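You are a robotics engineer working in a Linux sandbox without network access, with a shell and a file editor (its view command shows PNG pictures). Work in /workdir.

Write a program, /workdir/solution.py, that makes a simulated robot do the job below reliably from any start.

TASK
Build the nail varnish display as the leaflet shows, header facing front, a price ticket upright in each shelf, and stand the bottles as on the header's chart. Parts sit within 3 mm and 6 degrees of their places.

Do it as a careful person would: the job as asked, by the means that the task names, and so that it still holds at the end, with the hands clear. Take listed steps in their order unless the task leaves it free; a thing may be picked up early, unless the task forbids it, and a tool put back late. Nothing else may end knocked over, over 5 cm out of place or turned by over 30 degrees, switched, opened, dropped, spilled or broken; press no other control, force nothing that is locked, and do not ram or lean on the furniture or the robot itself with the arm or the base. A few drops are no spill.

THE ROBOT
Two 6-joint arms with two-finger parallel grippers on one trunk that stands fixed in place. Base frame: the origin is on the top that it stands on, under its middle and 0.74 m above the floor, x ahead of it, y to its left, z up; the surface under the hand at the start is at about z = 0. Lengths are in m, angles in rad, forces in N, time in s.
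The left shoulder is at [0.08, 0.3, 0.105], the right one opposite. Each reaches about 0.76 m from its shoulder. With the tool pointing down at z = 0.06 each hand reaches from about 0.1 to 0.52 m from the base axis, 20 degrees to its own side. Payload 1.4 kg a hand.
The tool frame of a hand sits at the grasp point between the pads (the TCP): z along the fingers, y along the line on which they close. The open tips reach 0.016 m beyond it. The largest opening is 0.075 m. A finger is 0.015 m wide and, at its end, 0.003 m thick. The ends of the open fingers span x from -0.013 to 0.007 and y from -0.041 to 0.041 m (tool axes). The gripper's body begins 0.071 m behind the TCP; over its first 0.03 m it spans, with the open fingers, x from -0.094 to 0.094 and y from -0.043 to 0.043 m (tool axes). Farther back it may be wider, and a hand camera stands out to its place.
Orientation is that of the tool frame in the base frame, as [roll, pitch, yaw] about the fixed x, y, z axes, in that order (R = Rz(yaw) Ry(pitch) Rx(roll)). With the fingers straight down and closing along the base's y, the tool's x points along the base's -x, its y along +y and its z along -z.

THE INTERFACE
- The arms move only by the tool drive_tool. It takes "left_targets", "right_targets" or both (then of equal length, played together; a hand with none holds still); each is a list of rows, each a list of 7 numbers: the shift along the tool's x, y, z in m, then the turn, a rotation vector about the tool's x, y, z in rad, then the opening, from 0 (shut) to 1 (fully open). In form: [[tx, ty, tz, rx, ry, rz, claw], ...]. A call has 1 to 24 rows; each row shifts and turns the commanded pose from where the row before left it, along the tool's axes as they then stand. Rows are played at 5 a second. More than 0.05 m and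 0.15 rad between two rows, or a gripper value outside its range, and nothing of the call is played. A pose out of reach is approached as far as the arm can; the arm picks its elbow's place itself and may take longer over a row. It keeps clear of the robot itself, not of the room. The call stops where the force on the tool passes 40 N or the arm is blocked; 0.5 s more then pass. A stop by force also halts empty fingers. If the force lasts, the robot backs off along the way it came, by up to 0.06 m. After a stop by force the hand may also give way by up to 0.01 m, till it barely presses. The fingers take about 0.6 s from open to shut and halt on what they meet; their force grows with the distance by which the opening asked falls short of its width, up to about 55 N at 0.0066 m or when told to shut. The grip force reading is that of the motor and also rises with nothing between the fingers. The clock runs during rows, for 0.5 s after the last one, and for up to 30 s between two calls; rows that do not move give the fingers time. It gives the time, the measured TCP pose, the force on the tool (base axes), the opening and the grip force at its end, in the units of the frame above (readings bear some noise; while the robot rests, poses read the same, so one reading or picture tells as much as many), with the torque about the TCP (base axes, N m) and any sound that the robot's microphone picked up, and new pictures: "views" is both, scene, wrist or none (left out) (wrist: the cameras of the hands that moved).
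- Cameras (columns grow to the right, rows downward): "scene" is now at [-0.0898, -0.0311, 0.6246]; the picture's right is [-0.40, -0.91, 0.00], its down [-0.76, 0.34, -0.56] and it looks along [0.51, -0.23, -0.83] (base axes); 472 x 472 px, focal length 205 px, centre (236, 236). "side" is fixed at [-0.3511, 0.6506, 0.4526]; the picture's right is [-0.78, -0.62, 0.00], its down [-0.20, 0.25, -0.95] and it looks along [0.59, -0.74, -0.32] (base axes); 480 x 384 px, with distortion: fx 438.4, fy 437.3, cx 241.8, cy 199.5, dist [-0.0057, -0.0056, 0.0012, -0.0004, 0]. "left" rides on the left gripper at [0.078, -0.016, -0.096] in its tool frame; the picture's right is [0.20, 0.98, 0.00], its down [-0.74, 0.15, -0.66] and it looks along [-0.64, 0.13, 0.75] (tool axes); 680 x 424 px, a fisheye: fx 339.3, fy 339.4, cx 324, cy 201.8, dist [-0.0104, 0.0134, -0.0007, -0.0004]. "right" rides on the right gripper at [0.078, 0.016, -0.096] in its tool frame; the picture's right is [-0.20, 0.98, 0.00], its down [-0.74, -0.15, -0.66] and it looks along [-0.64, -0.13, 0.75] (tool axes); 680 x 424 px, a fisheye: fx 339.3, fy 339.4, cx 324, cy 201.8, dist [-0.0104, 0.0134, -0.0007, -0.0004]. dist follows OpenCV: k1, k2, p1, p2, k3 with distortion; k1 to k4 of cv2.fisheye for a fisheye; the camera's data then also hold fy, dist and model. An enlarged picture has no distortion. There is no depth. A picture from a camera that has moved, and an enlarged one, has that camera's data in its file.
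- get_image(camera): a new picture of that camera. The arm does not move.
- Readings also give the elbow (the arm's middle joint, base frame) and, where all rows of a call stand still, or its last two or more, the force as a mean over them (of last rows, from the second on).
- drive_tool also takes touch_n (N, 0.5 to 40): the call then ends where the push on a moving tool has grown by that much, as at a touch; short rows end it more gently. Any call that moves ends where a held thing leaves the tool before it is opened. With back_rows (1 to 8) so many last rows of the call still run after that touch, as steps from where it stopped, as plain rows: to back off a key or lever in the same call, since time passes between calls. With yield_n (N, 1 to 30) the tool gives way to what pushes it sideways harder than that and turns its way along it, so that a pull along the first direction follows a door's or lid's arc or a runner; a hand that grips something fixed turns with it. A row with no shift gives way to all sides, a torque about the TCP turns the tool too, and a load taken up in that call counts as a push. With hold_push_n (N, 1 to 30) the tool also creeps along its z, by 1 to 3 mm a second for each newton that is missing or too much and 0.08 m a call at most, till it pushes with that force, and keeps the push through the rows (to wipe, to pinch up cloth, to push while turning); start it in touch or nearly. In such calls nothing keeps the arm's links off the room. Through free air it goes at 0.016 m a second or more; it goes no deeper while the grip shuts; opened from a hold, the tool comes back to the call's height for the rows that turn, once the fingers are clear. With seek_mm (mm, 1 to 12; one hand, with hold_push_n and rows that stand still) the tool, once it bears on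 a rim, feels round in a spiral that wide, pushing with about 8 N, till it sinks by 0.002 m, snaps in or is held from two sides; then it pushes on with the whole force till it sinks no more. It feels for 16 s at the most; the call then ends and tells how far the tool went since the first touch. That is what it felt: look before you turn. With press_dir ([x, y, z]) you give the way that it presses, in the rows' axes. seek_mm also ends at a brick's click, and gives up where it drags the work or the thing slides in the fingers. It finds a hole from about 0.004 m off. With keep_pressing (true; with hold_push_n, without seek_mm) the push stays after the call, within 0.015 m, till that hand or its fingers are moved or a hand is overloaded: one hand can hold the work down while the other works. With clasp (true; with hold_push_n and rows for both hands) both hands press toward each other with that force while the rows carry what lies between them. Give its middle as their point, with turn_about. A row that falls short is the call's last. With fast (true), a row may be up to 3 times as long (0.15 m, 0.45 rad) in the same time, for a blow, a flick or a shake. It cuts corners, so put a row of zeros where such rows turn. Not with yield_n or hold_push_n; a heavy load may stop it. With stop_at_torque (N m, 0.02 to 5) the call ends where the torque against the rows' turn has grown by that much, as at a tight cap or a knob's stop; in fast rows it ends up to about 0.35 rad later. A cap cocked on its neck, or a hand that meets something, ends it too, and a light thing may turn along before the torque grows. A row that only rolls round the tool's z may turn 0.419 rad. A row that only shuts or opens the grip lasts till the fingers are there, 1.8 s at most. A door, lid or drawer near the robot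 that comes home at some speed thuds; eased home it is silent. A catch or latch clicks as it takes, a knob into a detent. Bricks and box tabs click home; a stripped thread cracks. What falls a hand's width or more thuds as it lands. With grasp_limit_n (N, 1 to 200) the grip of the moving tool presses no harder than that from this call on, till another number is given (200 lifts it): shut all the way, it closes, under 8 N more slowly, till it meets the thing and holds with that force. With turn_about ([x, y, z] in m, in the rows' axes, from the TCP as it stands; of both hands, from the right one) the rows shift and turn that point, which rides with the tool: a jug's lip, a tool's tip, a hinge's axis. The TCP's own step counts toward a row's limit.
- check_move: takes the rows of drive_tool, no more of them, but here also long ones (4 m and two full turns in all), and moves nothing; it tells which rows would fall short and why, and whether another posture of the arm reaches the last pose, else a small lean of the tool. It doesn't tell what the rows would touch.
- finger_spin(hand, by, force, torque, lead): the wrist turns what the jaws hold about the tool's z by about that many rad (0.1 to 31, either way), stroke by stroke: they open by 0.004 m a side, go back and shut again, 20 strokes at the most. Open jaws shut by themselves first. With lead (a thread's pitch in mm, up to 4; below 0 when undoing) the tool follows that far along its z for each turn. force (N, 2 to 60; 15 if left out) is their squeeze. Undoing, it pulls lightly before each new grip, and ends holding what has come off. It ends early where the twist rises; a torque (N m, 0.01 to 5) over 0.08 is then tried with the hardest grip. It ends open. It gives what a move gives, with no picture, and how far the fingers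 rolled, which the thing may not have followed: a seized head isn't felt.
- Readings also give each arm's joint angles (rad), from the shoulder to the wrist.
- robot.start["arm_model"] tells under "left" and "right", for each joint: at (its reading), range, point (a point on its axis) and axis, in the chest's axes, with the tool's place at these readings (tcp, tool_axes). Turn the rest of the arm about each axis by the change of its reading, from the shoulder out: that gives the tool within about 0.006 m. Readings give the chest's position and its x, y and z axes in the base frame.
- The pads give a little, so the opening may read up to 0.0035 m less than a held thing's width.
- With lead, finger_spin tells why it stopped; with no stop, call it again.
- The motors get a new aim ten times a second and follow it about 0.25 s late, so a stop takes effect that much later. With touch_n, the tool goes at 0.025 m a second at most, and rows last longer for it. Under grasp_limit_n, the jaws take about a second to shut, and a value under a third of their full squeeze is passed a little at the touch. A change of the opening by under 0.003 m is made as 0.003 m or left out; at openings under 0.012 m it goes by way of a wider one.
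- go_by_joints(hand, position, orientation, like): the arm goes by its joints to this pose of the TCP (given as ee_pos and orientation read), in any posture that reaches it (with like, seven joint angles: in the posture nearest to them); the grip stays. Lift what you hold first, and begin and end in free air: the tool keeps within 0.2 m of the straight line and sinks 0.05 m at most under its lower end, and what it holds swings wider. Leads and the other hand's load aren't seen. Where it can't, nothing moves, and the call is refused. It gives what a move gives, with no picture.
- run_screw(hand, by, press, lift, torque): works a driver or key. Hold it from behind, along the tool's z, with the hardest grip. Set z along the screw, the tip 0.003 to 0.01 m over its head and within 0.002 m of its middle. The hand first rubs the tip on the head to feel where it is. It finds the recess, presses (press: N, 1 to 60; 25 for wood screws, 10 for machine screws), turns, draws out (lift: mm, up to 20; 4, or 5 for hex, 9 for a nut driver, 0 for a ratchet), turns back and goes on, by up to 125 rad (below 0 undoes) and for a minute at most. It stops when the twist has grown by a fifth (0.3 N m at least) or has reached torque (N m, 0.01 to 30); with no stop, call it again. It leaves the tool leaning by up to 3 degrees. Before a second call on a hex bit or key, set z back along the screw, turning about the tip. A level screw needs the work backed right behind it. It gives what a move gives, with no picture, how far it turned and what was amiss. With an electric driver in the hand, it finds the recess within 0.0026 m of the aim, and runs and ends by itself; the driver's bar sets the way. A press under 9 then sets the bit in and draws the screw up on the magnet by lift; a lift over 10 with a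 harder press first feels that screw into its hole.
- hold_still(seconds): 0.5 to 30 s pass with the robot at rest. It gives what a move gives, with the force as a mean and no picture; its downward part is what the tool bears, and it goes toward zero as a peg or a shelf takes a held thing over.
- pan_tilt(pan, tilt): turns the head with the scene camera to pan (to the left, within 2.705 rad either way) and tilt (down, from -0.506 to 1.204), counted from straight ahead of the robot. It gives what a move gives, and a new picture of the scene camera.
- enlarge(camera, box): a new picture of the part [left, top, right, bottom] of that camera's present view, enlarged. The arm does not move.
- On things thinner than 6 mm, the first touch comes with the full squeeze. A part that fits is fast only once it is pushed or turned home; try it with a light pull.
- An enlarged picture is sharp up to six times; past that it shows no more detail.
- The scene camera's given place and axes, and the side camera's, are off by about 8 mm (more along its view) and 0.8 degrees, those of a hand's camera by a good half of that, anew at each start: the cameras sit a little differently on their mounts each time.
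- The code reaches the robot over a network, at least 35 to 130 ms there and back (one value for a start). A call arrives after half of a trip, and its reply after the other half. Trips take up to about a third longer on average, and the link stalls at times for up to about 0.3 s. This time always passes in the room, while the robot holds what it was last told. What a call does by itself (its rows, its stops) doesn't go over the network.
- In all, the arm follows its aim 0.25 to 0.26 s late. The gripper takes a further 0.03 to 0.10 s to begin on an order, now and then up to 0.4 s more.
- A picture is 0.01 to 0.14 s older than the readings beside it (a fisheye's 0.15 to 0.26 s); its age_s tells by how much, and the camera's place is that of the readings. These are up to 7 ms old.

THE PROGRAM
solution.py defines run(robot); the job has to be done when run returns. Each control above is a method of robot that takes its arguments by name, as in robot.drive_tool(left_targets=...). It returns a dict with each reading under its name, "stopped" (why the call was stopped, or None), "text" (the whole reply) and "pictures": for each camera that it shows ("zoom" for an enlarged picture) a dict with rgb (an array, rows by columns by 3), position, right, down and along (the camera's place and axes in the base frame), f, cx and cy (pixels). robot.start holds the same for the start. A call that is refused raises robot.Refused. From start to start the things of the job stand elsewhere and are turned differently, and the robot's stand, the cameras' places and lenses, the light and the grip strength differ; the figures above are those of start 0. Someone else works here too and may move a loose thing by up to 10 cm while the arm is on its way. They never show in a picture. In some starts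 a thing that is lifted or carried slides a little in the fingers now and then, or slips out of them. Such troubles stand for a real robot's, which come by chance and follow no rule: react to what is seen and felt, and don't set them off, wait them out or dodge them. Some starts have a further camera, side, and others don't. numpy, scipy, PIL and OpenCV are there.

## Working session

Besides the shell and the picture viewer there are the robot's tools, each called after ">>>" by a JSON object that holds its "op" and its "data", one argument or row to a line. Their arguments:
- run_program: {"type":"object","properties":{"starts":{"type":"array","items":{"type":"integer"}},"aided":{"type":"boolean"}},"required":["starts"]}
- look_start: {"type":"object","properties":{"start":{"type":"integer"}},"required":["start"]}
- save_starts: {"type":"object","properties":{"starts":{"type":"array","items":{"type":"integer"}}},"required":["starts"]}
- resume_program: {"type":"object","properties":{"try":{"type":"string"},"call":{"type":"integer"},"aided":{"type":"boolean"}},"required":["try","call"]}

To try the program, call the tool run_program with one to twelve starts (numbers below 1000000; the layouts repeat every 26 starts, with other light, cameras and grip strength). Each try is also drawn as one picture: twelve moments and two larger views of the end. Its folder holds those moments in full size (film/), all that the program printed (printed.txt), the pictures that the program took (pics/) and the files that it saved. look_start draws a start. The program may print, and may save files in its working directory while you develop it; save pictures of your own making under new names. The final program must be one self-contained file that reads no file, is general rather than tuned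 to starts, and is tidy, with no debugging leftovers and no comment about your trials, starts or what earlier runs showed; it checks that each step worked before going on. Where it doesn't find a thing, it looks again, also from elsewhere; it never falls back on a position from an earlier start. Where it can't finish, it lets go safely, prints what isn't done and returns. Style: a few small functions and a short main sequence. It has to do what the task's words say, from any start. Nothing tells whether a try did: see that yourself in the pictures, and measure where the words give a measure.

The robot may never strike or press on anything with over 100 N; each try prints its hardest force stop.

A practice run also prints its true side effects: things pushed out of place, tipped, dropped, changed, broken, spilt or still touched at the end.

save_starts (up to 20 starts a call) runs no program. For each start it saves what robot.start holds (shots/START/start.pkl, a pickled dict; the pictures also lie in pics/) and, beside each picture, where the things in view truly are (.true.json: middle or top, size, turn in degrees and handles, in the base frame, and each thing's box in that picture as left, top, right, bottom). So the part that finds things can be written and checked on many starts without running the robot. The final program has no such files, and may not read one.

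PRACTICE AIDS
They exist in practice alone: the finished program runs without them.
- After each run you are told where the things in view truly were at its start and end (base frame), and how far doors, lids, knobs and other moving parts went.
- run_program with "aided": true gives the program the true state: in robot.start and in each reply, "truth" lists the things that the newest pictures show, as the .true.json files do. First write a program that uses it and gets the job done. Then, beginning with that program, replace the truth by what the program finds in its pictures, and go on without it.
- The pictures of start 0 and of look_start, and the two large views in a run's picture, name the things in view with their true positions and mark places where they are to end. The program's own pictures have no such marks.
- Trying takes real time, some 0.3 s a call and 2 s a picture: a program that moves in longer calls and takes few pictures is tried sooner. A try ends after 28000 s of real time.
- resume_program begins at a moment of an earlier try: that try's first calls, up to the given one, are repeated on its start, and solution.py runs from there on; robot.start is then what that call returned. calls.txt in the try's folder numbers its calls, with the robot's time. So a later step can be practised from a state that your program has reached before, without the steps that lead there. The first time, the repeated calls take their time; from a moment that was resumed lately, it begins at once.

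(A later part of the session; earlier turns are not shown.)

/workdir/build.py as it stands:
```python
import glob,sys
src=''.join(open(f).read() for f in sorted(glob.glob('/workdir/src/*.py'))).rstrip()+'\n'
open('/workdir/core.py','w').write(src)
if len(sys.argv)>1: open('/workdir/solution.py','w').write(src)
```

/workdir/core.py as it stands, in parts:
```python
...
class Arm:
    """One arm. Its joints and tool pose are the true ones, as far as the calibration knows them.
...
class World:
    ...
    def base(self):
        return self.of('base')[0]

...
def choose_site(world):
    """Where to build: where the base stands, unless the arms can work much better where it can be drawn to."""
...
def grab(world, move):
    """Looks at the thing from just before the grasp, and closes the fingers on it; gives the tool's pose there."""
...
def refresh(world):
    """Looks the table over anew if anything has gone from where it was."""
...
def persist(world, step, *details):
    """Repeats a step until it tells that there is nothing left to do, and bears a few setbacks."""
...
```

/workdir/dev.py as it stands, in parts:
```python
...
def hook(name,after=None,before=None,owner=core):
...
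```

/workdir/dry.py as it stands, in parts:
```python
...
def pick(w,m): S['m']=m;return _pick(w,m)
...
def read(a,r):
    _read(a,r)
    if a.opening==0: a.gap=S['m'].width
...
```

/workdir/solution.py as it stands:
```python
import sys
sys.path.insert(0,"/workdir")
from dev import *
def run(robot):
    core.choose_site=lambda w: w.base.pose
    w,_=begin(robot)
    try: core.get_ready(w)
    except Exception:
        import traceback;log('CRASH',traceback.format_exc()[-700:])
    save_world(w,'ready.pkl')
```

```bash
cd /workdir; cat src/6_planner.py
```

```text
# ---------------------------------------------------------------- paths

LEVERS = np.array([.4, .4, .3, .2, .15, .1])  # about how far each joint moves the hand, in m per rad


def clearance(world, arm, joints, gap, boxes, laden=False):
    """The least free space round the arm for each set of joints."""
    centres, radii = arm.balls(joints, gap, laden)
    inner, outer = centres[..., :INNER_BALLS - 5, :], centres[..., INNER_BALLS:, :]
    apart = (outer ** 2).sum(-1)[..., None] + (inner ** 2).sum(-1)[..., None, :] - 2 * outer @ np.swapaxes(inner, -1, -2)
    own = ((np.sqrt(np.maximum(apart, 0)) - radii[:INNER_BALLS - 5]).min(-1) - radii[INNER_BALLS:]).min(-1) - 5 * MM
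    centres, radii = centres[..., STAND_BALLS:, :], radii[STAND_BALLS:]
    free = np.minimum(world.room.clearance(arm, centres), centres[..., 2])
    low = centres[..., 2] - radii < (boxes[:, 2] + (abs(boxes[:, 12:]) * boxes[:, 3:6]).sum(1)).max(initial=0) + 50 * MM
    free[low] = np.minimum(free[low], box_distance(centres[low], boxes))
    return np.minimum((free - radii).min(-1), 4 * np.minimum(2 * own, arm.guard_room(joints)))


def travel_length(a, b):
    return np.linalg.norm((b - a) * LEVERS, axis=-1)


def between(a, b, step):
    return np.linspace(a, b, int(travel_length(a, b) / step) + 2)


def step_out(arm, joints, aim, room):
    """Of some steps from these joints, one that gains free space and, after that, leads toward the aim."""
    tool, size = arm.tool_at(joints), RANDOM.uniform(.02, .12)
    steps = np.vstack([arm.solve(np.array([raised(tool, size), backed(tool, size)])),
                       joints + size * unit(RANDOM.normal([0, -.5, 0, 0, 0, 0], 1, (14, 6))) / LEVERS])
    gains = np.minimum(room(steps), .06) - .15 * travel_length(steps, aim) - (arm.leeway(steps) < DEG)
    return steps[np.argmax(gains + RANDOM.normal(0, 4 * MM, len(steps)))]


def route(world, arm, goal):
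    """Corners of a way through joint space that keeps its distance from everything, as far as its ends allow."""
    def room(joints):
        return clearance(world, arm, joints, max(arm.gap, arm.opening), boxes, True)

    def joined(a, b):
        path = between(a, b, .5 * margin)
        needed = np.minimum(margin, (spare + travel_length(path[:, None], ends) * margin / .12).min(1))
        return ((arm.leeway(path) > min(0, arm.leeway(ends).min() - DEG)).all()
                and all((room(path[k::4]) > needed[k::4]).all() for k in (1, 3, 0, 2) if k < len(path)))

    def shortened(chain):
        cut = next(k for k in range(len(chain) - 1, 0, -1) if k == 1 or joined(chain[0], chain[k]))
        return chain[:1] + (shortened(chain[cut:]) if cut < len(chain) - 1 else chain[-1:])

    boxes, ends = world.boxes(arm.load), np.array([arm.aimed, goal])
    spare = room(ends) - 2 * MM
    for margin in np.array([25, 18, 12, 8, 5]) * MM * (1 if arm.calibrated else 2.5):
        trees = [[[end]] for end in ends]  # chains of corners, grown from both ends
        for turn in range(100):
            own, other = trees[turn % 2], trees[1 - turn % 2]
            chain = own[int(len(own) * np.sqrt(RANDOM.random()))]
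            if turn:
                chain = chain + [step_out(arm, chain[-1], other[-1][-1], room)]
                if not joined(*chain[-2:]):
                    continue
                own.append(chain)
            for link in sorted(other, key=lambda link: travel_length(link[-1], chain[-1]))[:2] + other[-1:]:
                if joined(chain[-1], link[-1]):
                    return shortened((chain + link[::-1])[::-1 if turn % 2 else 1])
    raise Trouble(f'no free way for the {arm.name} arm')


def travel(world, arm, goal):
    """Takes the arm to these joints: briskly in the open, slowly and without friction where it is tight."""
    for other in world.arms:
        if other is not arm and goal is not PARKED and abs(other.aimed - PARKED).max() > 12 * DEG:
            travel(world, other, PARKED)
    corners = route(world, arm, goal)
    path = np.vstack([between(a, b, 4 * MM)[:-1] for a, b in zip(corners, corners[1:])] + [goal])
    room = clearance(world, arm, path, max(arm.gap, arm.opening), world.boxes(arm.load), True)
    room = ndimage.minimum_filter1d(room, 9)
    tools = arm.tool_at(path)
    steps = abs(np.array([offset(a, b) for a, b in zip(tools, tools[1:])]))
    pace = np.clip(room[1:] / (50 * MM), .12, 1)
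    rows = np.maximum(np.linalg.norm(steps[:, :3], axis=1) / .04, np.linalg.norm(steps[:, 3:], axis=1) / .125) / pace
    rows = np.r_[0, np.cumsum(np.maximum(rows, abs(np.diff(path, axis=0)).max(1) / .15))]
    picks = np.interp(np.linspace(0, rows[-1], int(rows[-1]) + 2)[1:], rows, np.arange(len(path)))
    arm.glide(np.array([np.interp(picks, np.arange(len(path)), joint) for joint in path.T]).T,
              1. * (room[picks.astype(int)] < 18 * MM))


def viewpoints(world, arm, points, reach, subject=None):
    """Joints from which the hand's camera looks at the points from about that far, and how good each view is."""
    count, boxes = 4000, world.boxes(arm.load)
    tools = pointing(np.zeros(3), *(RANDOM.uniform(*limits, count) * DEG for limits in ((-180, 180), (-20, 70), (-45, 45))))
    sight = RANDOM.normal([-.42, 0, .9], [.06, .12, 0], (count, 3)) * reach * RANDOM.uniform(.85, 1.25, (count, 1))
    tools[:, :3, 3] = points.mean(0) - (tools[:, :3, :3] @ (LENS + sight)[..., None])[..., 0]
    joints, eyes = arm.solve(tools), (tools @ np.r_[LENS, 1])[:, :3]
    steep = unit(eyes - points.mean(0))[:, 2]
    chosen = np.flatnonzero((arm.leeway(joints) > 8 * DEG) & (steep > .42) & (tools[:, 2, 3] > .1))[:400]
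    chosen = chosen[clearance(world, arm, joints[chosen], arm.gap, boxes, True) > (30 if arm.calibrated else 65) * MM][:80]
    boxes, (centres, radii), scores = world.boxes(arm.load, subject), arm.balls(joints[chosen], arm.gap), .3 * steep[chosen]
    for k, eye in enumerate(eyes[chosen]):
        scores[k] -= (behind_boxes(eye, points, boxes, 0) | behind_balls(eye, points, np.c_[centres[k], radii], 5 * MM)).mean()
        scores[k] += min(.5, breadth(eye, subject.kind, subject.pose)) if subject else 0
    return joints[chosen], scores - .3 * abs(travel_length(joints[chosen], arm.joints) - .15)


# ---------------------------------------------------------------- grasps

CLEARING = 10  # the cost of putting a thing aside; a comfortable move costs about 1
EASY_SITE = 33
SWEEP = 22 * MM  # the room that the base needs beside its way
HARDEST_STEPS = [('header', 0), ('ticket', 0), ('side', 0), ('side', 1), ('bottle', 0), ('bottle', 2), ('ticket', 2), ('shelf', 2),
                 ('shelf', 0), ('bottle', 6), ('bottle', 8)]


def pinches(pads, headings, tilts, width, slack, cost=0):
    """Rows of pad point, heading, tilt, the part's width there, the fingers' opening and a cost."""
    return [(*np.multiply(pad, MM), heading * DEG, tilt * DEG, width * MM, (width + 2 * slack) * MM, cost)
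            for pad in pads for heading in headings for tilt in tilts]


class Grasps:
    """The ways to hold a kind of part, and the turns that it may take at either end of a move.

    The part meets its seat's rim at the height rim and is clear of it at hover; it comes down from shy in front of it.
    The hand comes and goes over the length back.
    """

    def __init__(self, kind, rows, rim, hover, back, shy=0, leans=(0,), play=0, yaws=(0,)):
        rows, shape = np.array(rows), SHAPES[kind]
        tools = backed(pointing(rows[:, :3], rows[:, 3], rows[:, 4]), 8 * MM)
        hand = np.vstack([hand_balls(1), hand_balls(-1)])
        fits = ((box_distance(apply(tools, hand[:, :3]), shape.boxes) > hand[:, 3] + 2 * MM).all(1)
                & (box_distance(apply(backed(tools, back * MM), FINGER_BALLS[:, :3]), shape.boxes) > FINGER_BALLS[:, 3] + 4 * MM).all(1))
        middle = np.average(shape.boxes[:, :2], 0, shape.boxes[:, 3:6].prod(1))
        costs = rows[:, 7] + np.linalg.norm(rows[:, :2] - middle, axis=1) / .08 + .3 * rows[:, 4] ** 2
        self.tools, self.widths, self.openings, self.costs = tools[fits], rows[fits, 5], rows[fits, 6], costs[fits]
        self.leans, yaws = grid(leans, yaws).T[..., None] * DEG
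        pivot = Z * (0 if len(shape.holder) else rows[:, 2].max())
        self.turns, self.play = frame(turn=Z * yaws) @ frame(pivot, X * self.leans) @ frame(-pivot), play * DEG
        self.rim, self.hover, self.back, self.shy = np.array([rim, hover, back, shy]) * MM


GRASPS = {
    'base': Grasps('base', pinches(grid((-70, 70), (-25, 0, 25), [17]), (90, -90), (0, 15, 30), 14.4, 10), 0, 12, 35),
    'side': Grasps('side', pinches([(0, -5, 36), (0, 22, 56), (0, 45, 64)], (90, -90), range(-20, 70, 10), 5, 10), 18, 30, 45),
    'shelf': Grasps('shelf', pinches(grid((-40, -20, 0, 20, 40), [0], [12]), (0, 180), (-10, 0, 10), 43, 7)
                    + pinches(grid((-60, -40, -20, 0, 20, 40, 60), [0], [15]), (0, 180), (-25, 20, 30, 40), 43, 7, .1)
                    + pinches([(0, 6, 19)], (90, -90), (15, 25, 35, 42), 58, 7, 2), 11, 23, 28, 8, (-12, -6, 0, 6, 12)),
    'header': Grasps('header', pinches(grid((-68, -45, -22, 0, 22, 45, 68), [0], (45, 70, 95, 115)), (0, 180),
                                       range(-30, 110, 10), 3, 10), 20, 38, 56, 0, (-6, -3, 0, 3, 6), 3),
    'ticket': Grasps('ticket', pinches(grid((-10, 0, 10), [0], [26]), (0, 180), range(-30, 60, 15), 2, 7)
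                     + pinches([(0, 0, 26)], (90, -90), (0, 15, 30, 42), 50, 6, 3), 10, 22, 28, 0,
                     (-9, -4, 0, 4, 9), 9, (0, 180)),
    'bottle': Grasps('bottle', pinches([(0, 0, 52)], [0], (-15, 0, 15, 25, 35, 42, 48), 14.4, 8)
                     + pinches([(0, 0, 58)], [0], (-50, -43, -36, -28, 55, 62), 14.4, 8, 1), 10, 22, 32, 0,
                     (-15, 0, 15), 0, range(0, 360, 15))}


def approach(arm, kind, tools):
    """Joints before a grasp."""
    tools = backed(tools, GRASPS[kind].back)
    return arm.solve_leaning(tools, (tools @ [0, 0, 16 * MM, 1])[..., :3], 16 * DEG)


def lifted(arm, kind, poses, tools):
    """Joints with the part just picked up. It may lean as it rises."""
    height = GRASPS[kind].hover if len(SHAPES[kind].holder) else 12 * MM
    return arm.solve_leaning(raised(tools, height), poses[..., :3, 3] + Z * height, 10 * DEG)


def stations(arm, kind, poses, tools, placing):
    """Joints at a grasp, before it, and with the part above its place."""
    above = arm.solve(raised(tools, GRASPS[kind].hover)) if placing else lifted(arm, kind, poses, tools)
    return np.stack([arm.solve(tools), approach(arm, kind, tools), above])


def options(world, arm, kind, pose, placing, fixed, movable=NO_BOXES, wanted=True):
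    """For each grasp of a part at this pose, its lowest cost and the turn of the part for that."""
    grasps = GRASPS[kind]
    tools = (pose @ grasps.turns)[:, None] @ grasps.tools
    able = (arm.leeway(arm.solve(tools)) > 2 * DEG) & wanted & ~(placing & (abs(grasps.leans) > grasps.play))
    costs = np.full(able.shape, np.inf)
    if able.any():
        joints, gaps = stations(arm, kind, pose, tools[able], placing), np.broadcast_to(grasps.openings, able.shape)[able]
        leeway, room = arm.leeway(joints).min(0), clearance(world, arm, joints, gaps, fixed).min(0)
        spare = clearance(world, arm, joints, gaps, movable).min(0) if len(movable) else room
        tight = np.where(spare > np.minimum(room, 3 * MM) - 1e-6, 3 * MM / np.maximum(np.minimum(room, spare), MM), CLEARING)
        costs[able] = np.where((room > 1.5 * MM) & (leeway > 2 * DEG), tight + 3 * DEG / leeway, np.inf)
    costs += (grasps.leans / (6 * DEG)) ** 2 + grasps.costs / 2
    return costs.min(0), grasps.turns[costs.argmin(0)]


def covered(kind, poses, things, margin):
    """Those of the things that a part at these poses would come too close to."""
    balls = SHAPES[kind].balls
    return [thing for thing in things if (box_distance(apply(poses, balls[:, :3]), thing.boxes) < balls[:, 3] + margin).any()]


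def slide(start, target):
    """Poses of the base as it is drawn over the table to the target, and turned toward the end of the way."""
    shares = np.linspace(0, 1, 13)[:, None]
    places = start[:3, 3] + np.minimum(1, 1.4 * shares) * (target - start)[:3, 3]
    return frame(places, Z * (yaw_of(start) + shares ** 1.6 * offset(start, target)[5]))


class Move:
    """One arm's way to take a thing from a start to a target with one grasp; the cost is infinite where there is none."""

    def __init__(self, world, arm, thing, start, target):
        self.arm, self.thing, self.start, self.target, self.seat = arm, thing, start, target, None
        movable, grasps = world.movable(thing), GRASPS[thing.kind]
        boxes = world.boxes(thing, *movable), boxes_of_all(movable)
        costs, ends = options(world, arm, thing.kind, target, True, *boxes)
        picking, starts = options(world, arm, thing.kind, start, False, *boxes, costs < np.inf)
        costs += picking + RANDOM.uniform(0, .4 * min(world.setbacks, 5), len(costs))
        for pose in slide(start, target)[2:-1:2] if thing is world.base else []:
            costs += options(world, arm, 'base', pose, True, boxes[0], NO_BOXES, costs < np.inf)[0] / 5
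        best = costs.argmin()
        self.cost = costs[best] + .5 * (abs(arm.aimed - PARKED).max() < 12 * DEG)
        self.grasp, self.opening, self.width = grasps.tools[best], grasps.openings[best], grasps.widths[best]
        self.first_turn, self.last_turn = starts[best], ends[best]

    def blockers(self, world):
        """The things to put aside first."""
        kind, movable = self.thing.kind, world.movable(self.thing)
        way = slide(self.start, self.target) if kind == 'base' else np.array([self.start @ self.first_turn, self.target @ self.last_turn])
        centres, radii = self.arm.balls(stations(self.arm, kind, way, way @ self.grasp, False), self.opening)
        return (covered(kind, way[1:], movable, (SWEEP if kind == 'base' else 10 * MM))
                + [thing for thing in movable if (box_distance(centres, thing.boxes) < radii + 1.5 * MM).any()])


def best_move(world, things, target, start=None):
    moves = [Move(world, arm, thing, thing.pose if start is None else start, target) for arm in world.ready_arms for thing in things]
    return min(moves, key=lambda move: move.cost)


def floor_room(world, kind, poses, boxes):
    """How far a part at each of these poses is from the boxes and from the room."""
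    balls = SHAPES[kind].balls[::len(SHAPES[kind].balls) // 100 + 1]
    centres = apply(poses, balls[:, :3])
    return (np.min([box_distance(centres, boxes)] + [world.room.clearance(arm, centres) for arm in world.arms], 0) - balls[:, 3]).min(1)


def free_spots(world, kind, boxes, margin, count):
    """Random poses on the table that keep this far from the boxes and from the room."""
    poses = frame(RANDOM.uniform((.12, -.5, 0), (.5, .45, 0), (count, 3)), Z * RANDOM.uniform(-np.pi, np.pi, (count, 1)))
    return poses[floor_room(world, kind, poses, boxes) > margin]


def relay(world, thing, target):
    """The best move to a free spot of the table from which the thing can go on to the target."""
    plate = SHAPES['base'].boxes[:1]
    boxes, found = np.vstack([world.boxes(thing), *(placed(plate, pose) for pose in slide(world.base.pose, world.site))]), []
    for spot in np.vstack([free_spots(world, thing.kind, boxes, margin, 800)[:100] for margin in (40 * MM, SWEEP + 3 * MM)]):
        if distance(spot, thing.pose) > .06 or abs(offset(spot, thing.pose)[5]) > .5 and thing.kind != 'bottle':
            move = best_move(world, [thing], spot)
            if move.cost < np.inf:
                found.append((move.cost + min(best_move(world, [thing], target, spot).cost, 3 * CLEARING), move))
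        if sum(cost < 1.5 * CLEARING for cost, _ in found) > 5:
            break
    if not found:
        raise Trouble(f'no way to move the {thing.kind}')
    return min(found, key=lambda pair: pair[0])[1]


def next_move(world, things, target, seat=None):
    """The move of one of the things to the target, or else a move that prepares it."""
    move = best_move(world, things, target)
    move.seat, kind = seat, things[0].kind
    if move.cost == np.inf and things[0] not in world.movable():
        raise Trouble(f'the {kind} cannot be brought to its place')
    if move.cost == np.inf:
        move = relay(world, things[RANDOM.integers(len(things))], target)
    for _ in range(3):
        blockers = move.blockers(world)
        if blockers:
            move = relay(world, blockers[0], world.site @ SEATS[blockers[0].kind][1])
    return move


def site_cost(world, site, picking, limit):
    """How awkward the job would be with the base at this site; the counting ends at the limit."""
    total = 0
    for kind, number in HARDEST_STEPS:
        before = STEPS[:STEPS.index((kind, number))]
        gone = [thing for other in {'base', kind, *dict(before)} for thing in world.of(other)]
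        built = [placed(SHAPES[other].boxes, site @ SEATS[other][n]) for other, n in before]
        fixed = np.vstack([world.boxes(*gone, *world.movable()), placed(SHAPES['base'].boxes, site), *built])
        placing = np.hstack([options(world, arm, kind, site @ SEATS[kind][number], True, fixed)[0] for arm in world.ready_arms])
        relayed = placing.min() + 2 if kind in ('shelf', 'bottle') else np.inf
        total += np.minimum((picking[kind] + placing).min(1), min(relayed + picking[kind].min(), 5 * CLEARING)).mean()
        if total > limit:
            break
    return total


def choose_site(world):
    """Where to build: where the base stands, unless the arms can work much better where it can be drawn to."""
    base, movable = world.base, world.movable()
    picking = {kind: np.array([np.hstack([options(world, arm, kind, thing.pose, False, world.boxes(thing, *movable))[0]
                                          for arm in world.ready_arms]) for thing in world.loose(kind)]) for kind in SEATS}
    best, lowest, fixed, efforts = base.pose, site_cost(world, base.pose, picking, np.inf), world.boxes(base, *movable), []
    for site in free_spots(world, 'base', fixed, SWEEP, 6000) if lowest > EASY_SITE else []:
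        way = slide(base.pose, site)
        room = floor_room(world, 'base', way, fixed)
        if (room > np.minimum(SWEEP, room[0] + np.arange(-1, 12) * 2 * MM)).all():
            effort = 4 + 2 * len(covered('base', way, movable, SWEEP)) + 15 * distance(site, base.pose) + abs(offset(base.pose, site)[5])
            efforts.append((effort, site))
    for effort, site in sorted(efforts, key=lambda pair: pair[0])[:500]:
        cost = effort + site_cost(world, site, picking, lowest - effort)
        if cost < lowest and best_move(world, [base], site).cost < np.inf:
            best, lowest = site, cost
    return best
```

```bash
cd /workdir; cat src/7_skills.py src/8_job.py; cat dev.py
```

```text
# ---------------------------------------------------------------- handling

HOSTS = {'shelf': 'side', 'header': 'side', 'ticket': 'shelf', 'bottle': 'shelf'}
WIGGLE = np.array([np.sqrt(np.sin(t)) * np.array([5 * MM * np.cos(4 * t), 5 * MM * np.sin(4 * t), 0, 0, 0, DEG * np.sin(3 * t)])
                   for t in np.linspace(0, 3.14, 20)])


def grab(world, move):
    """Looks at the thing from just before the grasp, and closes the fingers on it; gives the tool's pose there."""
    arm, thing = move.arm, move.thing
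    arm.grip(move.opening)
    travel(world, arm, approach(arm, thing.kind, move.start @ move.first_turn @ move.grasp))
    neighbours = [other for other in world.movable(thing) if distance(other.pose, thing.pose) < .1]
    if world.look(arm, [thing] + neighbours)[1][thing].quality < GOOD_FIT or distance(thing.pose, move.start) > 15 * MM:
        thing.sure = False
        raise Trouble(f'the {thing.kind} is not where it was')
    goal = thing.pose @ move.first_turn @ move.grasp
    arm.settle(arm.tool_at(approach(arm, thing.kind, backed(goal, -4 * MM))), 2.5 * MM)
    free_bias = arm.bias
    arm.settle(goal, 3.5 * MM)
    if distance(arm.tool, goal) < 5 * MM:
        arm.grip(0, 8 if thing.kind == 'ticket' and move.width > 10 * MM else 200)
    if not arm.holds(move.width) or arm.gap > move.width + 3 * MM:
        arm.bias = free_bias
        release(arm, move)
        raise Trouble(f'the fingers missed the {thing.kind}')
    return goal


def pick(world, move):
    """Takes a thing and lifts it clear of its holder."""
    arm, thing, goal = move.arm, move.thing, grab(world, move)
    world.holders, thing.racked, thing.seat = np.vstack([world.holders, thing.holder]), False, None
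    arm.load, arm.hold = thing, inv(move.grasp)
    arm.glide(arm.line(4 * MM, arm.tool_at(lifted(arm, thing.kind, thing.pose, goal))))
    sight(world, move)


def drag(world, move):
    """The base is too heavy to hang from one rail, so that rail is only eased up, and the base is drawn over the table."""
    arm, base = move.arm, world.base
    grab(world, move)
    tools = slide(base.pose, move.target) @ move.grasp
    try:
        arm.glide(arm.line(6 * MM, *raised(tools, 20 * MM), raised(tools[-1], 5 * MM)), 0)
    finally:
        world.shift_display(arm.tool @ inv(move.grasp))
        arm.glide([arm.solve(base.pose @ move.grasp)] * 3, 0)
        release(arm, move)
    base.sure, world.site = False, None
    world.look(arm, [])


def sight(world, move):
    """Looks at the load and at the parts that form its seat; gives where the load has to go."""
    arm, thing = move.arm, move.thing
    hosts = [host for host in world.of(HOSTS.get(thing.kind)) if host.seat is not None and move.seat is not None
             and (host.kind == 'side' or abs(SEATS['shelf'][host.seat][1, 3] - SEATS[thing.kind][move.seat][1, 3]) < 20 * MM)]
    fits = world.look(arm, hosts)[1]
    if fits[thing].quality < GOOD_FIT and not arm.holds(move.width):
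        lose(world, arm)
    if move.seat is None:
        return move.target
    seat = world.seat(thing.kind, move.seat)
    if fits[world.base].quality < LOST_FIT and fits[world.base].seen > .2:
        world.base.sure = False
        raise Trouble('the display is not where it was')
    shifts = [offset(seat, host.pose @ inv(SEATS[host.kind][host.seat]) @ SEATS[thing.kind][move.seat])
              for host in hosts if fits[host].quality > GOOD_FIT and fits[host].seen > .15]
    return seat @ twist(np.mean(shifts or [np.zeros(6)], 0) * [1, 1, 1, 0, 0, 1])


def lose(world, arm):
    thing, arm.load = arm.load, None
    world.remove(thing)
    raise Trouble(f'the {thing.kind} has left the fingers')


def slanted(level, way):
    """A ticket goes in with the corner on one side ahead, is pushed toward that end of its slot, and is then levelled."""
    corner = frame(X * way * 22.6 * MM)
    shift, pitch = np.interp(level / MM, (0, 3, 7), (0, 3.5, -1.5)) * MM, np.interp(level / MM, (0, 3), (0, 8)) * DEG
    return frame(X * way * shift + Z * level) @ corner @ frame(turn=Y * way * pitch) @ inv(corner)


def lower(arm, target, reach, rim, way):
    """Feels the load down into its seat. Where it is held up it is wiggled, or else lifted a little and aimed anew."""
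    def tool(level, wiggle=0):
        return target @ twist(aside + wiggle) @ slanted(level, way) @ reach

    def miss(level):
        return offset(target @ slanted(level, way), arm.tool @ inv(reach))

    goals, top, aside, misses = [*np.arange(rim - 7 * MM, 2 * MM, -8 * MM), -MM], rim + 4 * MM, np.zeros(6), 0
    while goals and misses < 5:
        goal = goals[0]
        arm.glide(arm.line(2.5 * MM, *map(tool, [top, *np.arange(top, goal, -2 * MM), goal, goal])))
        level = goal + miss(goal)[2]
        landing = miss(level)
        if level > goal + 3.2 * MM and not (way and level > rim - 3 * MM):
            arm.glide(arm.solve(tool(level, WIGGLE)) - 6 * MM * arm.give())
        if miss(goal)[2] < 3.2 * MM:
            top = goals.pop(0)
        else:
            top, misses = level + 6 * MM, misses + 1
            aside[:2] = np.clip(aside[:2] - landing[:2] / 2 + RANDOM.normal(0, .25 * MM * misses, 2), -3 * MM, 3 * MM)
    return miss(0)[2]


def astray(thing, target):
    """How far, at the most, the foot of a thing is from where it would be at the target."""
    balls = SHAPES[thing.kind].balls
    foot = balls[balls[:, 2] < balls[:, 2].min() + MM, :3]
    return np.linalg.norm(apply(thing.pose, foot) - apply(target, foot), axis=1).max()


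def place(world, move):
    """Brings the load to its target and lets go once it is seen to be in."""
    arm, thing, grasps = move.arm, move.thing, GRASPS[move.thing.kind]

    def tool(level, way):
        return target @ frame(-Y * grasps.shy) @ slanted(level, way) @ move.last_turn @ inv(arm.hold)

    def ease(way):
        joints = arm.solve(np.array([tool(3 * MM, way), tool(grasps.hover, way)]))
        return min(arm.leeway(joints).min() / 5, clearance(world, arm, joints, arm.gap, world.boxes(thing)).min())

    target, fitted = move.target, move.seat is not None or len(SHAPES[thing.kind].holder)
    way = max((-1, 1), key=ease) if thing.kind == 'ticket' else 0
    travel(world, arm, arm.solve(tool(grasps.hover, way)))
    for _ in range(4):
        target = sight(world, move)
        if arm.leeway(arm.solve(tool(grasps.hover, way))) < -2 * DEG:
            raise Trouble(f'the {thing.kind} has slid too far in the fingers')
        arm.settle(tool(grasps.hover, way), (1.5 if fitted else 3) * MM)
        target = sight(world, move)
        if lower(arm, target, move.last_turn @ inv(arm.hold), grasps.rim, way) < (4 if fitted else 8) * MM:
            target = sight(world, move)
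            if astray(thing, target @ move.last_turn) < 5 * MM or not fitted:
                break
        arm.glide(arm.line(3 * MM, raised(arm.tool, 8 * MM), tool(grasps.hover, way)))
    else:
        raise Trouble(f'the {thing.kind} does not go in')
    arm.glide([arm.joints] * 2, 0)
    release(arm, move)
    thing.seat, thing.vagueness = move.seat, np.inf
    world.look(arm, [thing])


def release(arm, move):
    arm.load = None
    arm.grip(move.opening)
    arm.glide(arm.line(5 * MM, arm.tool_at(approach(arm, move.thing.kind, arm.tool))))


def carry(world, move):
    """Makes a move. A thing that will not go to its target is put back where it came from."""
    for attempt in range(5):
        try:
            if move.arm.load is None:
                pick(world, move)
            return place(world, move)
        except Trouble:
            if move.arm.load is None:
                raise
            sight(world, move)
            if attempt == 1:
                move.target, move.last_turn, move.seat = move.start, move.first_turn, None
    raise Trouble(f'the {move.thing.kind} cannot be put down')


# ---------------------------------------------------------------- the job

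def fold(arm):
    """Lifts an arm from where it starts and folds it away."""
    start = arm.aimed
    lifted = start + np.array([0, -15, 10, 5, 0, 0]) * DEG
    corners = [start, lifted, np.r_[start[0], PARKED[1:]], PARKED]
    arm.glide(np.vstack([between(a, b, 22 * MM)[1:] for a, b in zip(corners, corners[1:])]), 0)


def calibrate(world, arm):
    """Has an arm look at the base from many sides. An arm that gets too few good views is not used."""
    visited, target, good = [PARKED], apply(world.base.pose, grid((-.06, .06), (-.06, .06), [.03])), 0
    for reach in (.33, .33, .3, .25, .25, .3, .22, .22, .36, .4, .44, .48, .5):
        joints, scores = viewpoints(world, arm, target, reach)
        if len(joints) and good < 8:
            visited.append(joints[np.argmax(scores + .5 * np.linalg.norm(joints[:, None] - visited, axis=-1).min(1))])
            try:
                travel(world, arm, visited[-1])
            except Trouble:
                continue
            good += world.look(arm)[1][world.base].quality > GOOD_FIT
            arm.calibrated = good > 3


def inspect(world, points, subject=None):
    """Looks at the points with the hand that gets the best view of them, if any does."""
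    views = [(score - .6 * reach, arm, joints) for arm in world.arms if arm.calibrated for reach in (.22, .3, .42)
             for joints, score in zip(*viewpoints(world, arm, points, reach, subject))]
    if views:
        _, arm, joints = max(views, key=lambda view: view[0])
        travel(world, arm, joints)
        return world.look(arm)[0]


def search(world, unsearched):
    """Looks at the likeliest of the places that the scene camera left open; gives those that remain."""
    fellows = boxes_of_all(thing for thing in world.things if thing.kind in world.missing() and thing.seat is None)
    promise = 1 / (.03 + box_distance(unsearched, fellows if len(fellows) else world.boxes()))
    near = np.linalg.norm(unsearched[:, None] - unsearched, axis=-1) < .07
    patch = near[np.argmax(np.sqrt(near.sum(1)) * promise)]
    view = inspect(world, unsearched[patch] + Z * .01)
    seen = patch & view.sees(unsearched + Z * .01, world.boxes()) if view else patch
    return unsearched[~(seen if seen.sum() > 3 else patch)]


def confirm(world, thing):
    """Looks at a doubtful find, or at the header's chart. What three looks do not confirm is forgotten."""
    if thing.sure and thing.kind == 'header':
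        inspect(world, apply(thing.pose, CHART - Y * 2 * MM))
    else:
        inspect(world, apply(thing.pose, SHAPES[thing.kind].balls[:, :3]), thing)
    thing.inspections = 0 if thing.sure else thing.inspections + 1
    if thing.inspections > 2:
        world.remove(thing)


def take_stock(world):
    """Looks round until every part is known, and has been seen from two sides."""
    unsearched = []
    for _ in range(40):
        if world.doubtful():
            confirm(world, world.doubtful()[0])
        elif world.missing():
            unsearched = search(world, unsearched if len(unsearched) else world.room.hiding_places(world.boxes()))
        else:
            world.align_scene()
            return world.map_room()
    raise Trouble('not found: ' + ', '.join(world.missing() + [thing.kind for thing in world.doubtful()]))


def park(world):
    for arm in world.arms:
        if abs(arm.aimed - PARKED).max() > 3 * DEG:
            travel(world, arm, PARKED)


def refresh(world):
    """Looks the table over anew if anything has gone from where it was."""
    if world.missing() or not all(thing.sure for thing in world.things):
        park(world)
        world.survey()
        world.base.sure = True
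    if world.missing() or world.doubtful():
        take_stock(world)


def persist(world, step, *details):
    """Repeats a step until it tells that there is nothing left to do, and bears a few setbacks."""
    world.setbacks = 0
    for _ in range(16):
        try:
            refresh(world)
            if step(world, *details):
                return
        except Trouble:
            world.setbacks += 1
            if world.setbacks > 6 or any(arm.load for arm in world.arms):
                raise
    raise Trouble('no headway')


def set_up_base(world):
    if world.site is None:
        world.site = choose_site(world)
    if distance(world.base.pose, world.site) < 5 * MM and abs(offset(world.base.pose, world.site)[5]) < 3 * DEG:
        return True
    move = next_move(world, [world.base], world.site)
    (drag if move.thing is world.base else carry)(world, move)


def fill_seat(world, kind, number):
    if world.seated(kind, number):
        return True
    world.site = world.base.pose
    things = [world.bottle_seats()[number]] if kind == 'bottle' else world.loose(kind)
    carry(world, next_move(world, things, world.seat(kind, number), number))


def get_ready(world):
    for arm in world.arms:
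        fold(arm)
    world.survey()
    for arm in world.arms[::-1]:
        calibrate(world, arm)
        world.map_room()
    take_stock(world)


def run(robot):
    world = World(robot)
    try:
        get_ready(world)
        persist(world, set_up_base)
        for kind, number in STEPS:
            persist(world, fill_seat, kind, number)
        park(world)
    except Trouble as trouble:
        print('Not done:', trouble)
"""dev hooks: log.txt, overlays in looks/, checkpoints"""
from dbg import *
import re
SEEN=set();T0=time.time();S=dict(calls=0,t=0,n=0,truth=None)
def log(*a): print('%4.0f %4.0f c%d'%(time.time()-T0,S['t'],S['calls']),*a,file=open('log.txt','a'))
class Rob:
    def __init__(s,r): s.r=r;s.start=r.start;s.Refused=r.Refused
    def __getattr__(s,n):
        def f(**k):
            S['calls']+=1;d=getattr(s.r,n)(**k);S['t']=d.get('time_s',S['t'])
            if d.get('truth'): S['truth']=d['truth']
            if d.get('stopped'): log('STOPPED',d['stopped'])
            for l in d['text'].splitlines():
                key=re.sub(r'[-0-9.]+','',l)[:25]
                if 'sound' in l.lower() or 'heard' in l.lower() or 'short' in l.lower() or key not in SEEN and S['n']>2 and not l.startswith(('left','right','time','chest','head')): log('TEXT',l[:200])
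                SEEN.add(key)
            S['last']=d
            if S['t']>S.setdefault('t0',S['t'])+2400: raise RuntimeError('dev time cap')
            return d
        return f
def overlay(w,view,fits,name):
    im=bgr(view)
    for t,f in fits.items():
        if f.seen>0:
            draw(view,t.kind,f.pose,im,w.boxes(t),(0,255,0) if f.quality>GOOD_FIT else (0,0,255))
    os.makedirs('looks',exist_ok=True);cv2.imwrite('looks/'+name+'.jpg',im)
_look=World.look
def look(w,arm,*a,**k):
    before=list(w.things);pre=dict(things=[(t.kind,t.pose,t.seat) for t in w.things],hold=arm.hold,tool=arm.tool)
    view,fits=_look(w,arm,*a,**k);S['n']+=1;name='%03d'%S['n']
    overlay(w,view,fits,name)
    pickle.dump(dict(rgb=cv2.imencode('.png',S['last']['pictures']['zoom']['rgb'])[1],pose=view.pose,focal=view.focal,centre=view.centre,balls=view.balls,pre=pre,fits=[(t.kind,f.pose,f.quality,t.seat,t is arm.load) for t,f in fits.items()],boxes=[w.boxes(t) for t in fits],truth=S['truth'],tool=arm.tool),open('looks/'+name+'.pkl','wb'))
    log('look',name,arm.name,' '.join('%s%s:%.2f/%.2f'%(t.kind[:2],'*' if t is arm.load else '' if t.seat is None else t.seat,f.quality,f.seen) for t,f in fits.items() if f.seen>.05 and (len(fits)<6 or f.quality<GOOD_FIT and f.seen>.3 or t.kind=='base')),'LOST '+' '.join(t.kind for t in before if t not in w.things) if len(w.things)<len(before) else '')
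    return view,fits
World.look=look
_survey=World.survey
def survey(w):
    _survey(w);v=w.room.view;im=bgr(v)
    for t in w.things: draw(v,t.kind,t.pose,im,w.boxes(t))
    S['n']+=1;os.makedirs('looks',exist_ok=True);cv2.imwrite('looks/%03ds.jpg'%S['n'],im);log('survey missing',w.missing())
World.survey=survey
def compare(w,truth):
    out=[]
    for t in truth:
        k=kind_of(t['name']);P=true_pose(t);c=w.of(k)
        if c:
            b=min(c,key=lambda x:distance(x.pose,P));d=(b.pose[:3,3]-P[:3,3])/MM;out.append('%s(%.0f,%.0f)'%(k[:2],d[0],d[1]))
    log('err',' '.join(out))
core.print=lambda *a: log('PRINT',*a)
def hook(name,after=None,before=None,owner=core):
    f=getattr(owner,name)
    def g(*a,**k):
        t=time.time()
        if before: before(*a,**k)
        try: r=f(*a,**k)
        except Trouble as e:
            if not getattr(e,'said',0): e.said=1;log('TROUBLE in',name,e)
            raise
        if time.time()-t>15 and name in('route','next_move','choose_site'): log(name,'took %.0f'%(time.time()-t))
        if after: after(r,*a,**k)
        return r
    setattr(owner,name,g)
    if owner is core: globals()[name]=g
for n in ('route','pick','sight','refresh','carry'): hook(n)
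def say_move(m,w,*a): log('MOVE',m.thing.kind,m.seat,m.arm.name,'%.1f'%m.cost,pp(m.start),'->',pp(m.target),'pad(%.0f %.0f %.0f) w%.0f tilt %.0f'%(*(m.grasp@[0,0,.008,1])[:3]/MM,m.width/MM,np.arccos(-m.grasp[2,2])/DEG*np.sign(m.grasp[2,0]*-1)))
hook('next_move',say_move)
hook('lower',lambda r,arm,t,reach,*d: log('  lower %.1f'%(r/MM),'calls',S['calls']-S['c0'],fmt(offset(t,arm.tool@inv(reach)))),lambda *a: S.update(c0=S['calls']))
hook('place',lambda r,w,m: log('  placed',fmt(offset((w.seat(m.thing.kind,m.seat) if m.seat is not None else m.target)@m.last_turn,m.thing.pose))),lambda w,m: log('  gap %.1f hold'%(m.arm.gap/MM),fmt(offset(np.eye(4),m.grasp@m.arm.hold))))
hook('choose_site',lambda r,w: log('SITE',pp(r)))
hook('take_stock',lambda r,w: (compare(w,S['truth0']),log('scene error',fmt(offset(np.eye(4),w.scene_error)))))
hook('settle',lambda r,a,goal,*x: log('  settle',S['calls']-S['c1'],fmt(offset(goal,a.tool)),'bias',np.round(a.bias/DEG,1)) if distance(goal,a.tool)>3.5*MM else 0,lambda *a: S.update(c1=S['calls']),Arm)
def checkpoint(w): save_world(w,'w%d.pkl'%S['calls']);log('CHECKPOINT')
hook('persist',None,lambda w,step,*d: checkpoint(w) if step is not core.fill_seat or not w.seated(*d) else 0)
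def begin(robot):
    r=Rob(robot);S['truth0']=robot.start.get('truth',[])
    if 'arm_model' in robot.start and robot.start['time_s']<.1: return World(r),True
    name=open('/workdir/resume.txt').read().strip();S['calls']=int(name.split('/w')[-1][:-4]);return load_world('/workdir/'+name,r),False
def dev_run(robot):
    import traceback
    w,fresh=begin(robot);S['w']=w
    if not fresh: core.get_ready=lambda w: setattr(w,'site',w.site if w.site is not None else w.base.pose)
    try: exec(compile(SRC,'run','exec'),vars(core),dict(world=w,robot=w.robot))
    except Exception: log('CRASH',traceback.format_exc()[-1500:])
    checkpoint(w)
import inspect as _i,textwrap
SRC=textwrap.dedent(''.join(l for l in _i.getsourcelines(core.run)[0][1:] if 'World(' not in l))
```

```bash
cd /workdir; cat dry.py off.py sumr.py t37.py; cat dbg.py
```

```text
"""whole job offline with perfect senses"""
import off,dev
from dev import *
from types import SimpleNamespace as NS
def look(w,arm,things=None):
    return None,{t:NS(quality=1,seen=1) for t in w.things}
World.look=look;dev.save_world=lambda *a:0
_grip=Arm.grip;_pick=core.pick
def pick(w,m): S['m']=m;return _pick(w,m)
core.pick=pick
_read=Arm.read
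def read(a,r):
    _read(a,r)
    if a.opening==0: a.gap=S['m'].width
Arm.read=read
World.bottle_seats=lambda w: dict(zip([n for n in range(9) if not w.seated('bottle',n)],w.loose('bottle')))
World.missing=lambda w: []
import dbg
_route=core.route;NF=[0]
def route(w,arm,goal):
    try: return _route(w,arm,goal)
    except Trouble:
        NF[0]+=1;w.dump=(arm.name,goal);dbg.save_world(w,'pics/rf%d_%d.pkl'%(s,NF[0]));raise
core.route=route
for s in map(int,sys.argv[1:]):
    w=off.offline(s);out=[];dev.log=lambda *a: out.append(' '.join(map(str,a)));t0=time.time()
    try:
        w.site=core.choose_site(w);t1=time.time();core.persist(w,core.set_up_base)
        for k,n in STEPS[:9+len(w.of('bottle'))]: core.persist(w,core.fill_seat,k,n)
        res='ok'
    except Trouble as e: res='FAIL %s'%e
    M=[l for l in out if l.startswith('MOVE')];open('pics/dry%d.txt'%s,'w').write('\n'.join(out))
    print(s,res,pp(w.site) if distance(w.site,off.offline(s).base.pose)>.001 else '','moves',len(M),'rows',w.robot.rows,'%.0f+%.0fs'%(t1-t0,time.time()-t1),[' '.join(l.split()[1:5]) for l in M if 'None' in l or float(l.split()[4])>3.5],[l[8:50] for l in out if 'TROUBLE' in l][:3],flush=True)
"""offline world from a saved start and its truth"""
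from dbg import *
from lay import truth
from t5 import Fake
from types import SimpleNamespace as NS
def offline(s):
    w=load_world('/workdir/real/%d.pkl'%s);w.robot=f=Fake(w)
    for a in w.arms: a.robot=f;a.bias=np.zeros(6);a.aim=a.reading=a.shoulder@link_poses(PARKED-a.misreading)[3]
    w.site=w.base.pose
    return w
def roomview(w,z=.02):
    v=w.room.view;im=bgr(v)
    for t in w.things: draw(v,t.kind,t.pose,im,w.boxes(t))
    g=grid(np.arange(0,.75,.005),np.arange(-.95,.65,.005),[z]);c=w.room.clearance(w.arms[1],g)
    for u in v.pixels(g[abs(c)<.002]*[1,1,0]).astype(int): cv2.circle(im,tuple(u.tolist()),2,(0,0,255),-1)
    return im
"""short summary of runs: python3 sumr.py 024"""
import sys,glob,re,collections
for d in sorted(glob.glob('/workdir/runs/%s_*'%sys.argv[1]),key=lambda d:int(d.split('start')[-1])%26):
    try: L=open(d+'/log.txt').read().splitlines()
    except FileNotFoundError: print(d,'no log');continue
    s=int(d.split('start')[-1]);last=[l for l in L if re.match(r' *\d+ +\d+ c',l)][-1].split()
    low=collections.defaultdict(list);k=None;ev=[]
    for l in L:
        p=l.split()
        if len(p)<4: continue
        if p[3]=='MOVE':
            k=p[4][:2]
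            if p[5]=='None': ev.append('%s aside-%s'%(p[2],p[4]))
        if p[3]=='lower': low[k].append(p[6]+('' if float(p[4])<4 else '!'))
        if p[3] in('TROUBLE','PRINT','CRASH','STOPPED') or 'LOST' in l or p[3]=='TEXT' and 'stopped' not in l: ev.append(p[2]+' '+(' '.join(p[3:])[:70] if 'LOST' not in l else l[l.index('LOST'):]).replace('TROUBLE in','T').replace('the ',''))
    print('== %d (L%d) real %s sim %s'%(s,s%26,last[0],last[1]),' '.join('%s:%s'%(k,','.join(v)) for k,v in low.items()))
    n=int(sys.argv[2]) if len(sys.argv)>2 else 6
    for e in ev if len(ev)<=n else ev[:n-2]+['... %d more'%(len(ev)-n)]+ev[-2:]: print('    ',e)
from off import *
for s in map(int,sys.argv[1:] or range(26)):
    w=offline(s);t0=time.time();C=[];_sc=core.site_cost
    def sc(*a): r=_sc(*a);C.append((r,a[1]));return r
    core.site_cost=sc;site=choose_site(w);core.site_cost=_sc
    msg='%2d %s %.1f'%(s,pp(w.base.pose),C[0][0])
    if len(C)>1:
        msg+=' -> %s %.1f n=%d'%(pp(site),[c for c,p in C if p is site][0],len(C))
        if site is not w.base.pose: m=best_move(w,[w.base],site);msg+=' %s %.1f blockers %s'%(m.arm.name,m.cost,[t.kind[:2] for t in set(m.blockers(w))])
    print(msg,'%.0fs'%(time.time()-t0),flush=True)
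import pickle,time,glob,sys,os
from core import *
import core
np.set_printoptions(precision=3,suppress=True,linewidth=200)
def draw(view,kind,pose,im,boxes=NO_BOXES,col=(0,255,0),scale=1):
    pose=facing(view,kind,pose)
    P,_,_=seen_edges(view,SHAPES[kind],pose,boxes)
    for u in view.pixels(apply(pose,P)): cv2.circle(im,tuple(((u+.5)*scale*16-8).astype(int).tolist()),10,col,-1,cv2.LINE_AA,4)
def bgr(view): return np.clip(view.image,0,255).astype(np.uint8)[...,::-1].copy()
def stack(ims,cols):
    h=max(i.shape[0] for i in ims);w=max(i.shape[1] for i in ims);W=np.zeros((h*((len(ims)+cols-1)//cols),w*cols,3),np.uint8)
    for k,i in enumerate(ims): W[k//cols*h:k//cols*h+i.shape[0],k%cols*w:k%cols*w+i.shape[1]]=i
    return W
def fmt(x): return ' '.join('%.1f'%v for v in np.r_[x[:3]/MM,x[3:]/DEG])
def pp(T): return '(%.0f %.0f %.0f y%.0f)'%(*T[:3,3]/MM,yaw_of(T)/DEG)
def kind_of(name): return [k for k,n in (('base','base'),('side','side'),('shelf','shelf'),('header','header'),('ticket','ticket'),('bottle','varnish')) if n in name][0]
def true_pose(t): return frame([*t['centre'][:2],t['foot_top_z'][0]],Z*t['yaw']*DEG)
def save_world(w,name,calls=0):
    import copy
    r=w.robot;w.robot=None
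    for a in w.arms: a.robot=None
    room=w.room;w.room=copy.copy(room);w.room.fields={};w.room.view=copy.copy(room.view);w.room.view.maps={};w.room.view.image=np.clip(room.view.image,0,255).astype(np.uint8)
    pickle.dump(w,open(name,'wb'));w.robot=r;w.room=room
    for a in w.arms: a.robot=r
def load_world(name,robot=None):
    w=pickle.load(open(name,'rb'));w.robot=robot;w.room.view.image=w.room.view.image.astype(np.float32)
    for k,a in enumerate(w.arms): a.robot=robot;a.errors=w.errors[24*k:24*k+24]
    w.room=Room(w.room.view);w.map_room();return w
```

```bash
cd /workdir; python3 - <<'E'
import re
s=open('dev.py').read()
s=s.replace("for n in ('route','pick','sight','refresh','carry'): hook(n)","for n in ('route','grab','pick','drag','sight','refresh','carry'): hook(n)")
s=s.replace("core.get_ready=lambda w: setattr(w,'site',w.site if w.site is not None else w.base.pose)","core.get_ready=lambda w: setattr(w,'site',w.base.pose if any(t.seat is not None for t in w.things) else None)")
open('dev.py','w').write(s)
s=open('dry.py').read()
s=s.replace("_grip=Arm.grip;_pick=core.pick\ndef pick(w,m): S['m']=m;return _pick(w,m)\ncore.pick=pick","_grab=core.grab\ndef grab(w,m): S['m']=m;return _grab(w,m)\ncore.grab=grab\ndef refresh(w): w.base.sure=True\ncore.refresh=refresh")
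s=s.replace("w.site=core.choose_site(w);t1=time.time();core.persist(w,core.set_up_base)","w.site=None;core.persist(w,core.set_up_base);t1=time.time()")
open('dry.py','w').write(s)
E
python3 build.py; printf 'import sys\nsys.path.insert(0,"/workdir")\nfrom dev import *\ndef run(robot): dev_run(robot)\n' > solution.py
ls runs | tail -30; tail -3 runs/029_start151/calls.txt; cat t5.py | head -40
```

```text
024_start108
024_start111
024_start117
024_start123
025_start19
026_start131
026_start132
026_start135
026_start136
026_start138
026_start139
026_start140
026_start141
026_start142
026_start144
028_start145
028_start146
028_start147
028_start157
028_start158
028_start165
028_start170
029_start148
029_start150
029_start151
029_start152
029_start153
029_start154
029_start155
029_start164
95 151.9 s check_move
96 156.3 s drive_tool
97 156.4 s enlarge
from dbg import *
from types import SimpleNamespace as NS
# dry run of calibrate with a fake robot (no pictures)
class Fake:
    def __init__(s,w): s.w=w;s.rows=0
    def check_move(s,**k): return dict(text="")
    def drive_tool(s,**k):
        n=[x for x in k if 'targets' in x][0];name=n.split('_')[0];a=[a for a in s.w.arms if a.name==name][0];R=np.array(k[n]);s.rows+=len(R)
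        assert np.linalg.norm(R[:,:3],axis=1).max()<.05 and np.linalg.norm(R[:,3:6],axis=1).max()<.15,(np.linalg.norm(R[:,:3],axis=1).max(),np.linalg.norm(R[:,3:6],axis=1).max())
        T=a.aim
        for r in R: T=T@twist(r[:6])
        return {name+"_ee_pos":T[:3,3],name+'_orientation':Rotation.from_matrix(T[:3,:3]).as_euler('xyz'),name+'_finger_gap':a.opening,name+'_force':[0,0,0],'stopped':None}
if __name__=='__main__':
  for f in sys.argv[1:]:
    w=load_world(f);r=Fake(w)
    for a in w.arms: a.robot=r;a.play([a.aimed]*0+list(between(a.aimed,PARKED,.01)))
    def look(arm): print('   ',arm.name,(arm.joints/DEG).round(),r.rows,'%.1f'%(time.time()-t0));return None,{w.base:NS(quality=1)}
    w.look=look;t0=time.time()
    for a in w.arms[::-1]:
        try: calibrate(w,a)
        except Trouble as e: print(e)
```

```bash
cd /workdir; export OMP_NUM_THREADS=1; (timeout 570 python3 dry.py 0 1 2 3 4 5 6 7 8 9 10 11 12 > o1.txt 2>&1 &) ; timeout 570 python3 dry.py 13 14 15 16 17 18 19 20 21 22 23 24 25 > o2.txt 2>&1; cut -c1-330 o1.txt o2.txt
```

```text
0 ok  moves 18 rows 3096 3+10s [] []
1 ok  moves 18 rows 3138 4+11s ['bottle 2 right 9.3'] []
2 ok  moves 19 rows 3354 3+13s ['header 0 left 4.6', 'bottle None left 1.4', 'bottle 8 right 8.7'] []
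3 FAIL the header cannot be brought to its place  moves 6 rows 953 4+4s ['shelf None left 1.9'] ['in next_move the header cannot be brought ', 'in next_move the header cannot be brought ', 'in next_move the header cannot be brought ']
4 ok  moves 18 rows 3080 3+9s ['bottle 1 right 8.1'] []
5 ok (235 -103 0 y-2) moves 19 rows 3452 105+11s ['base None right 3.1', 'bottle 7 left 10.5'] []
6 ok (310 2 0 y-118) moves 22 rows 3958 95+13s ['shelf None left 2.1', 'shelf None left 1.6', 'base None right 3.5', 'shelf None left 3.3'] []
7 ok  moves 19 rows 3321 3+11s ['shelf None left 2.0'] []
8 FAIL the header cannot be brought to its place  moves 5 rows 834 50+3s [] ['in next_move the header cannot be brought ', 'in next_move the header cannot be brought ', 'in next_move the header cannot be brought ']
9 ok  moves 18 rows 3196 3+12s [] []
10 ok  moves 18 rows 3037 4+10s [] []
11 ok  moves 18 rows 3056 3+9s ['bottle 8 right 8.9'] []
12 ok  moves 18 rows 3067 4+8s ['ticket 0 right 4.1'] []
13 ok  moves 18 rows 3118 3+11s [] []
14 ok (372 -309 0 y-83) moves 20 rows 3373 87+10s ['shelf None right 2.0', 'base None right 2.7', 'ticket 2 right 4.0'] []
15 ok  moves 19 rows 3348 3+12s ['shelf None left 3.1'] []
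16 ok  moves 18 rows 3086 3+12s ['bottle 4 right 9.1'] []
17 ok  moves 18 rows 3079 4+11s ['shelf 2 left 3.8'] []
18 ok  moves 18 rows 3151 4+9s [] []
19 ok  moves 18 rows 3171 4+10s [] []
20 ok (441 -189 0 y-108) moves 20 rows 3465 61+9s ['bottle None right 0.9', 'base None right 2.8', 'shelf 2 right 7.7'] []
21 FAIL the header cannot be brought to its place (432 -177 0 y-138) moves 6 rows 1016 80+3s ['base None right 3.6'] ['in next_move the header cannot be brought ', 'in next_move the header cannot be brought ', 'in next_move the header cannot be brought ']
22 ok  moves 19 rows 3730 3+15s ['shelf None right 2.4', 'ticket 2 right 4.1'] []
23 FAIL no way to move the shelf  moves 4 rows 705 4+47s [] ['in next_move no way to move the shelf', 'in next_move no way to move the shelf', 'in next_move no way to move the shelf']
24 ok  moves 19 rows 3162 4+11s ['shelf None left 3.2'] []
25 ok (349 77 0 y-178) moves 21 rows 3712 94+12s ['bottle None left 0.8', 'base None left 2.6', 'shelf None left 1.7'] []
```

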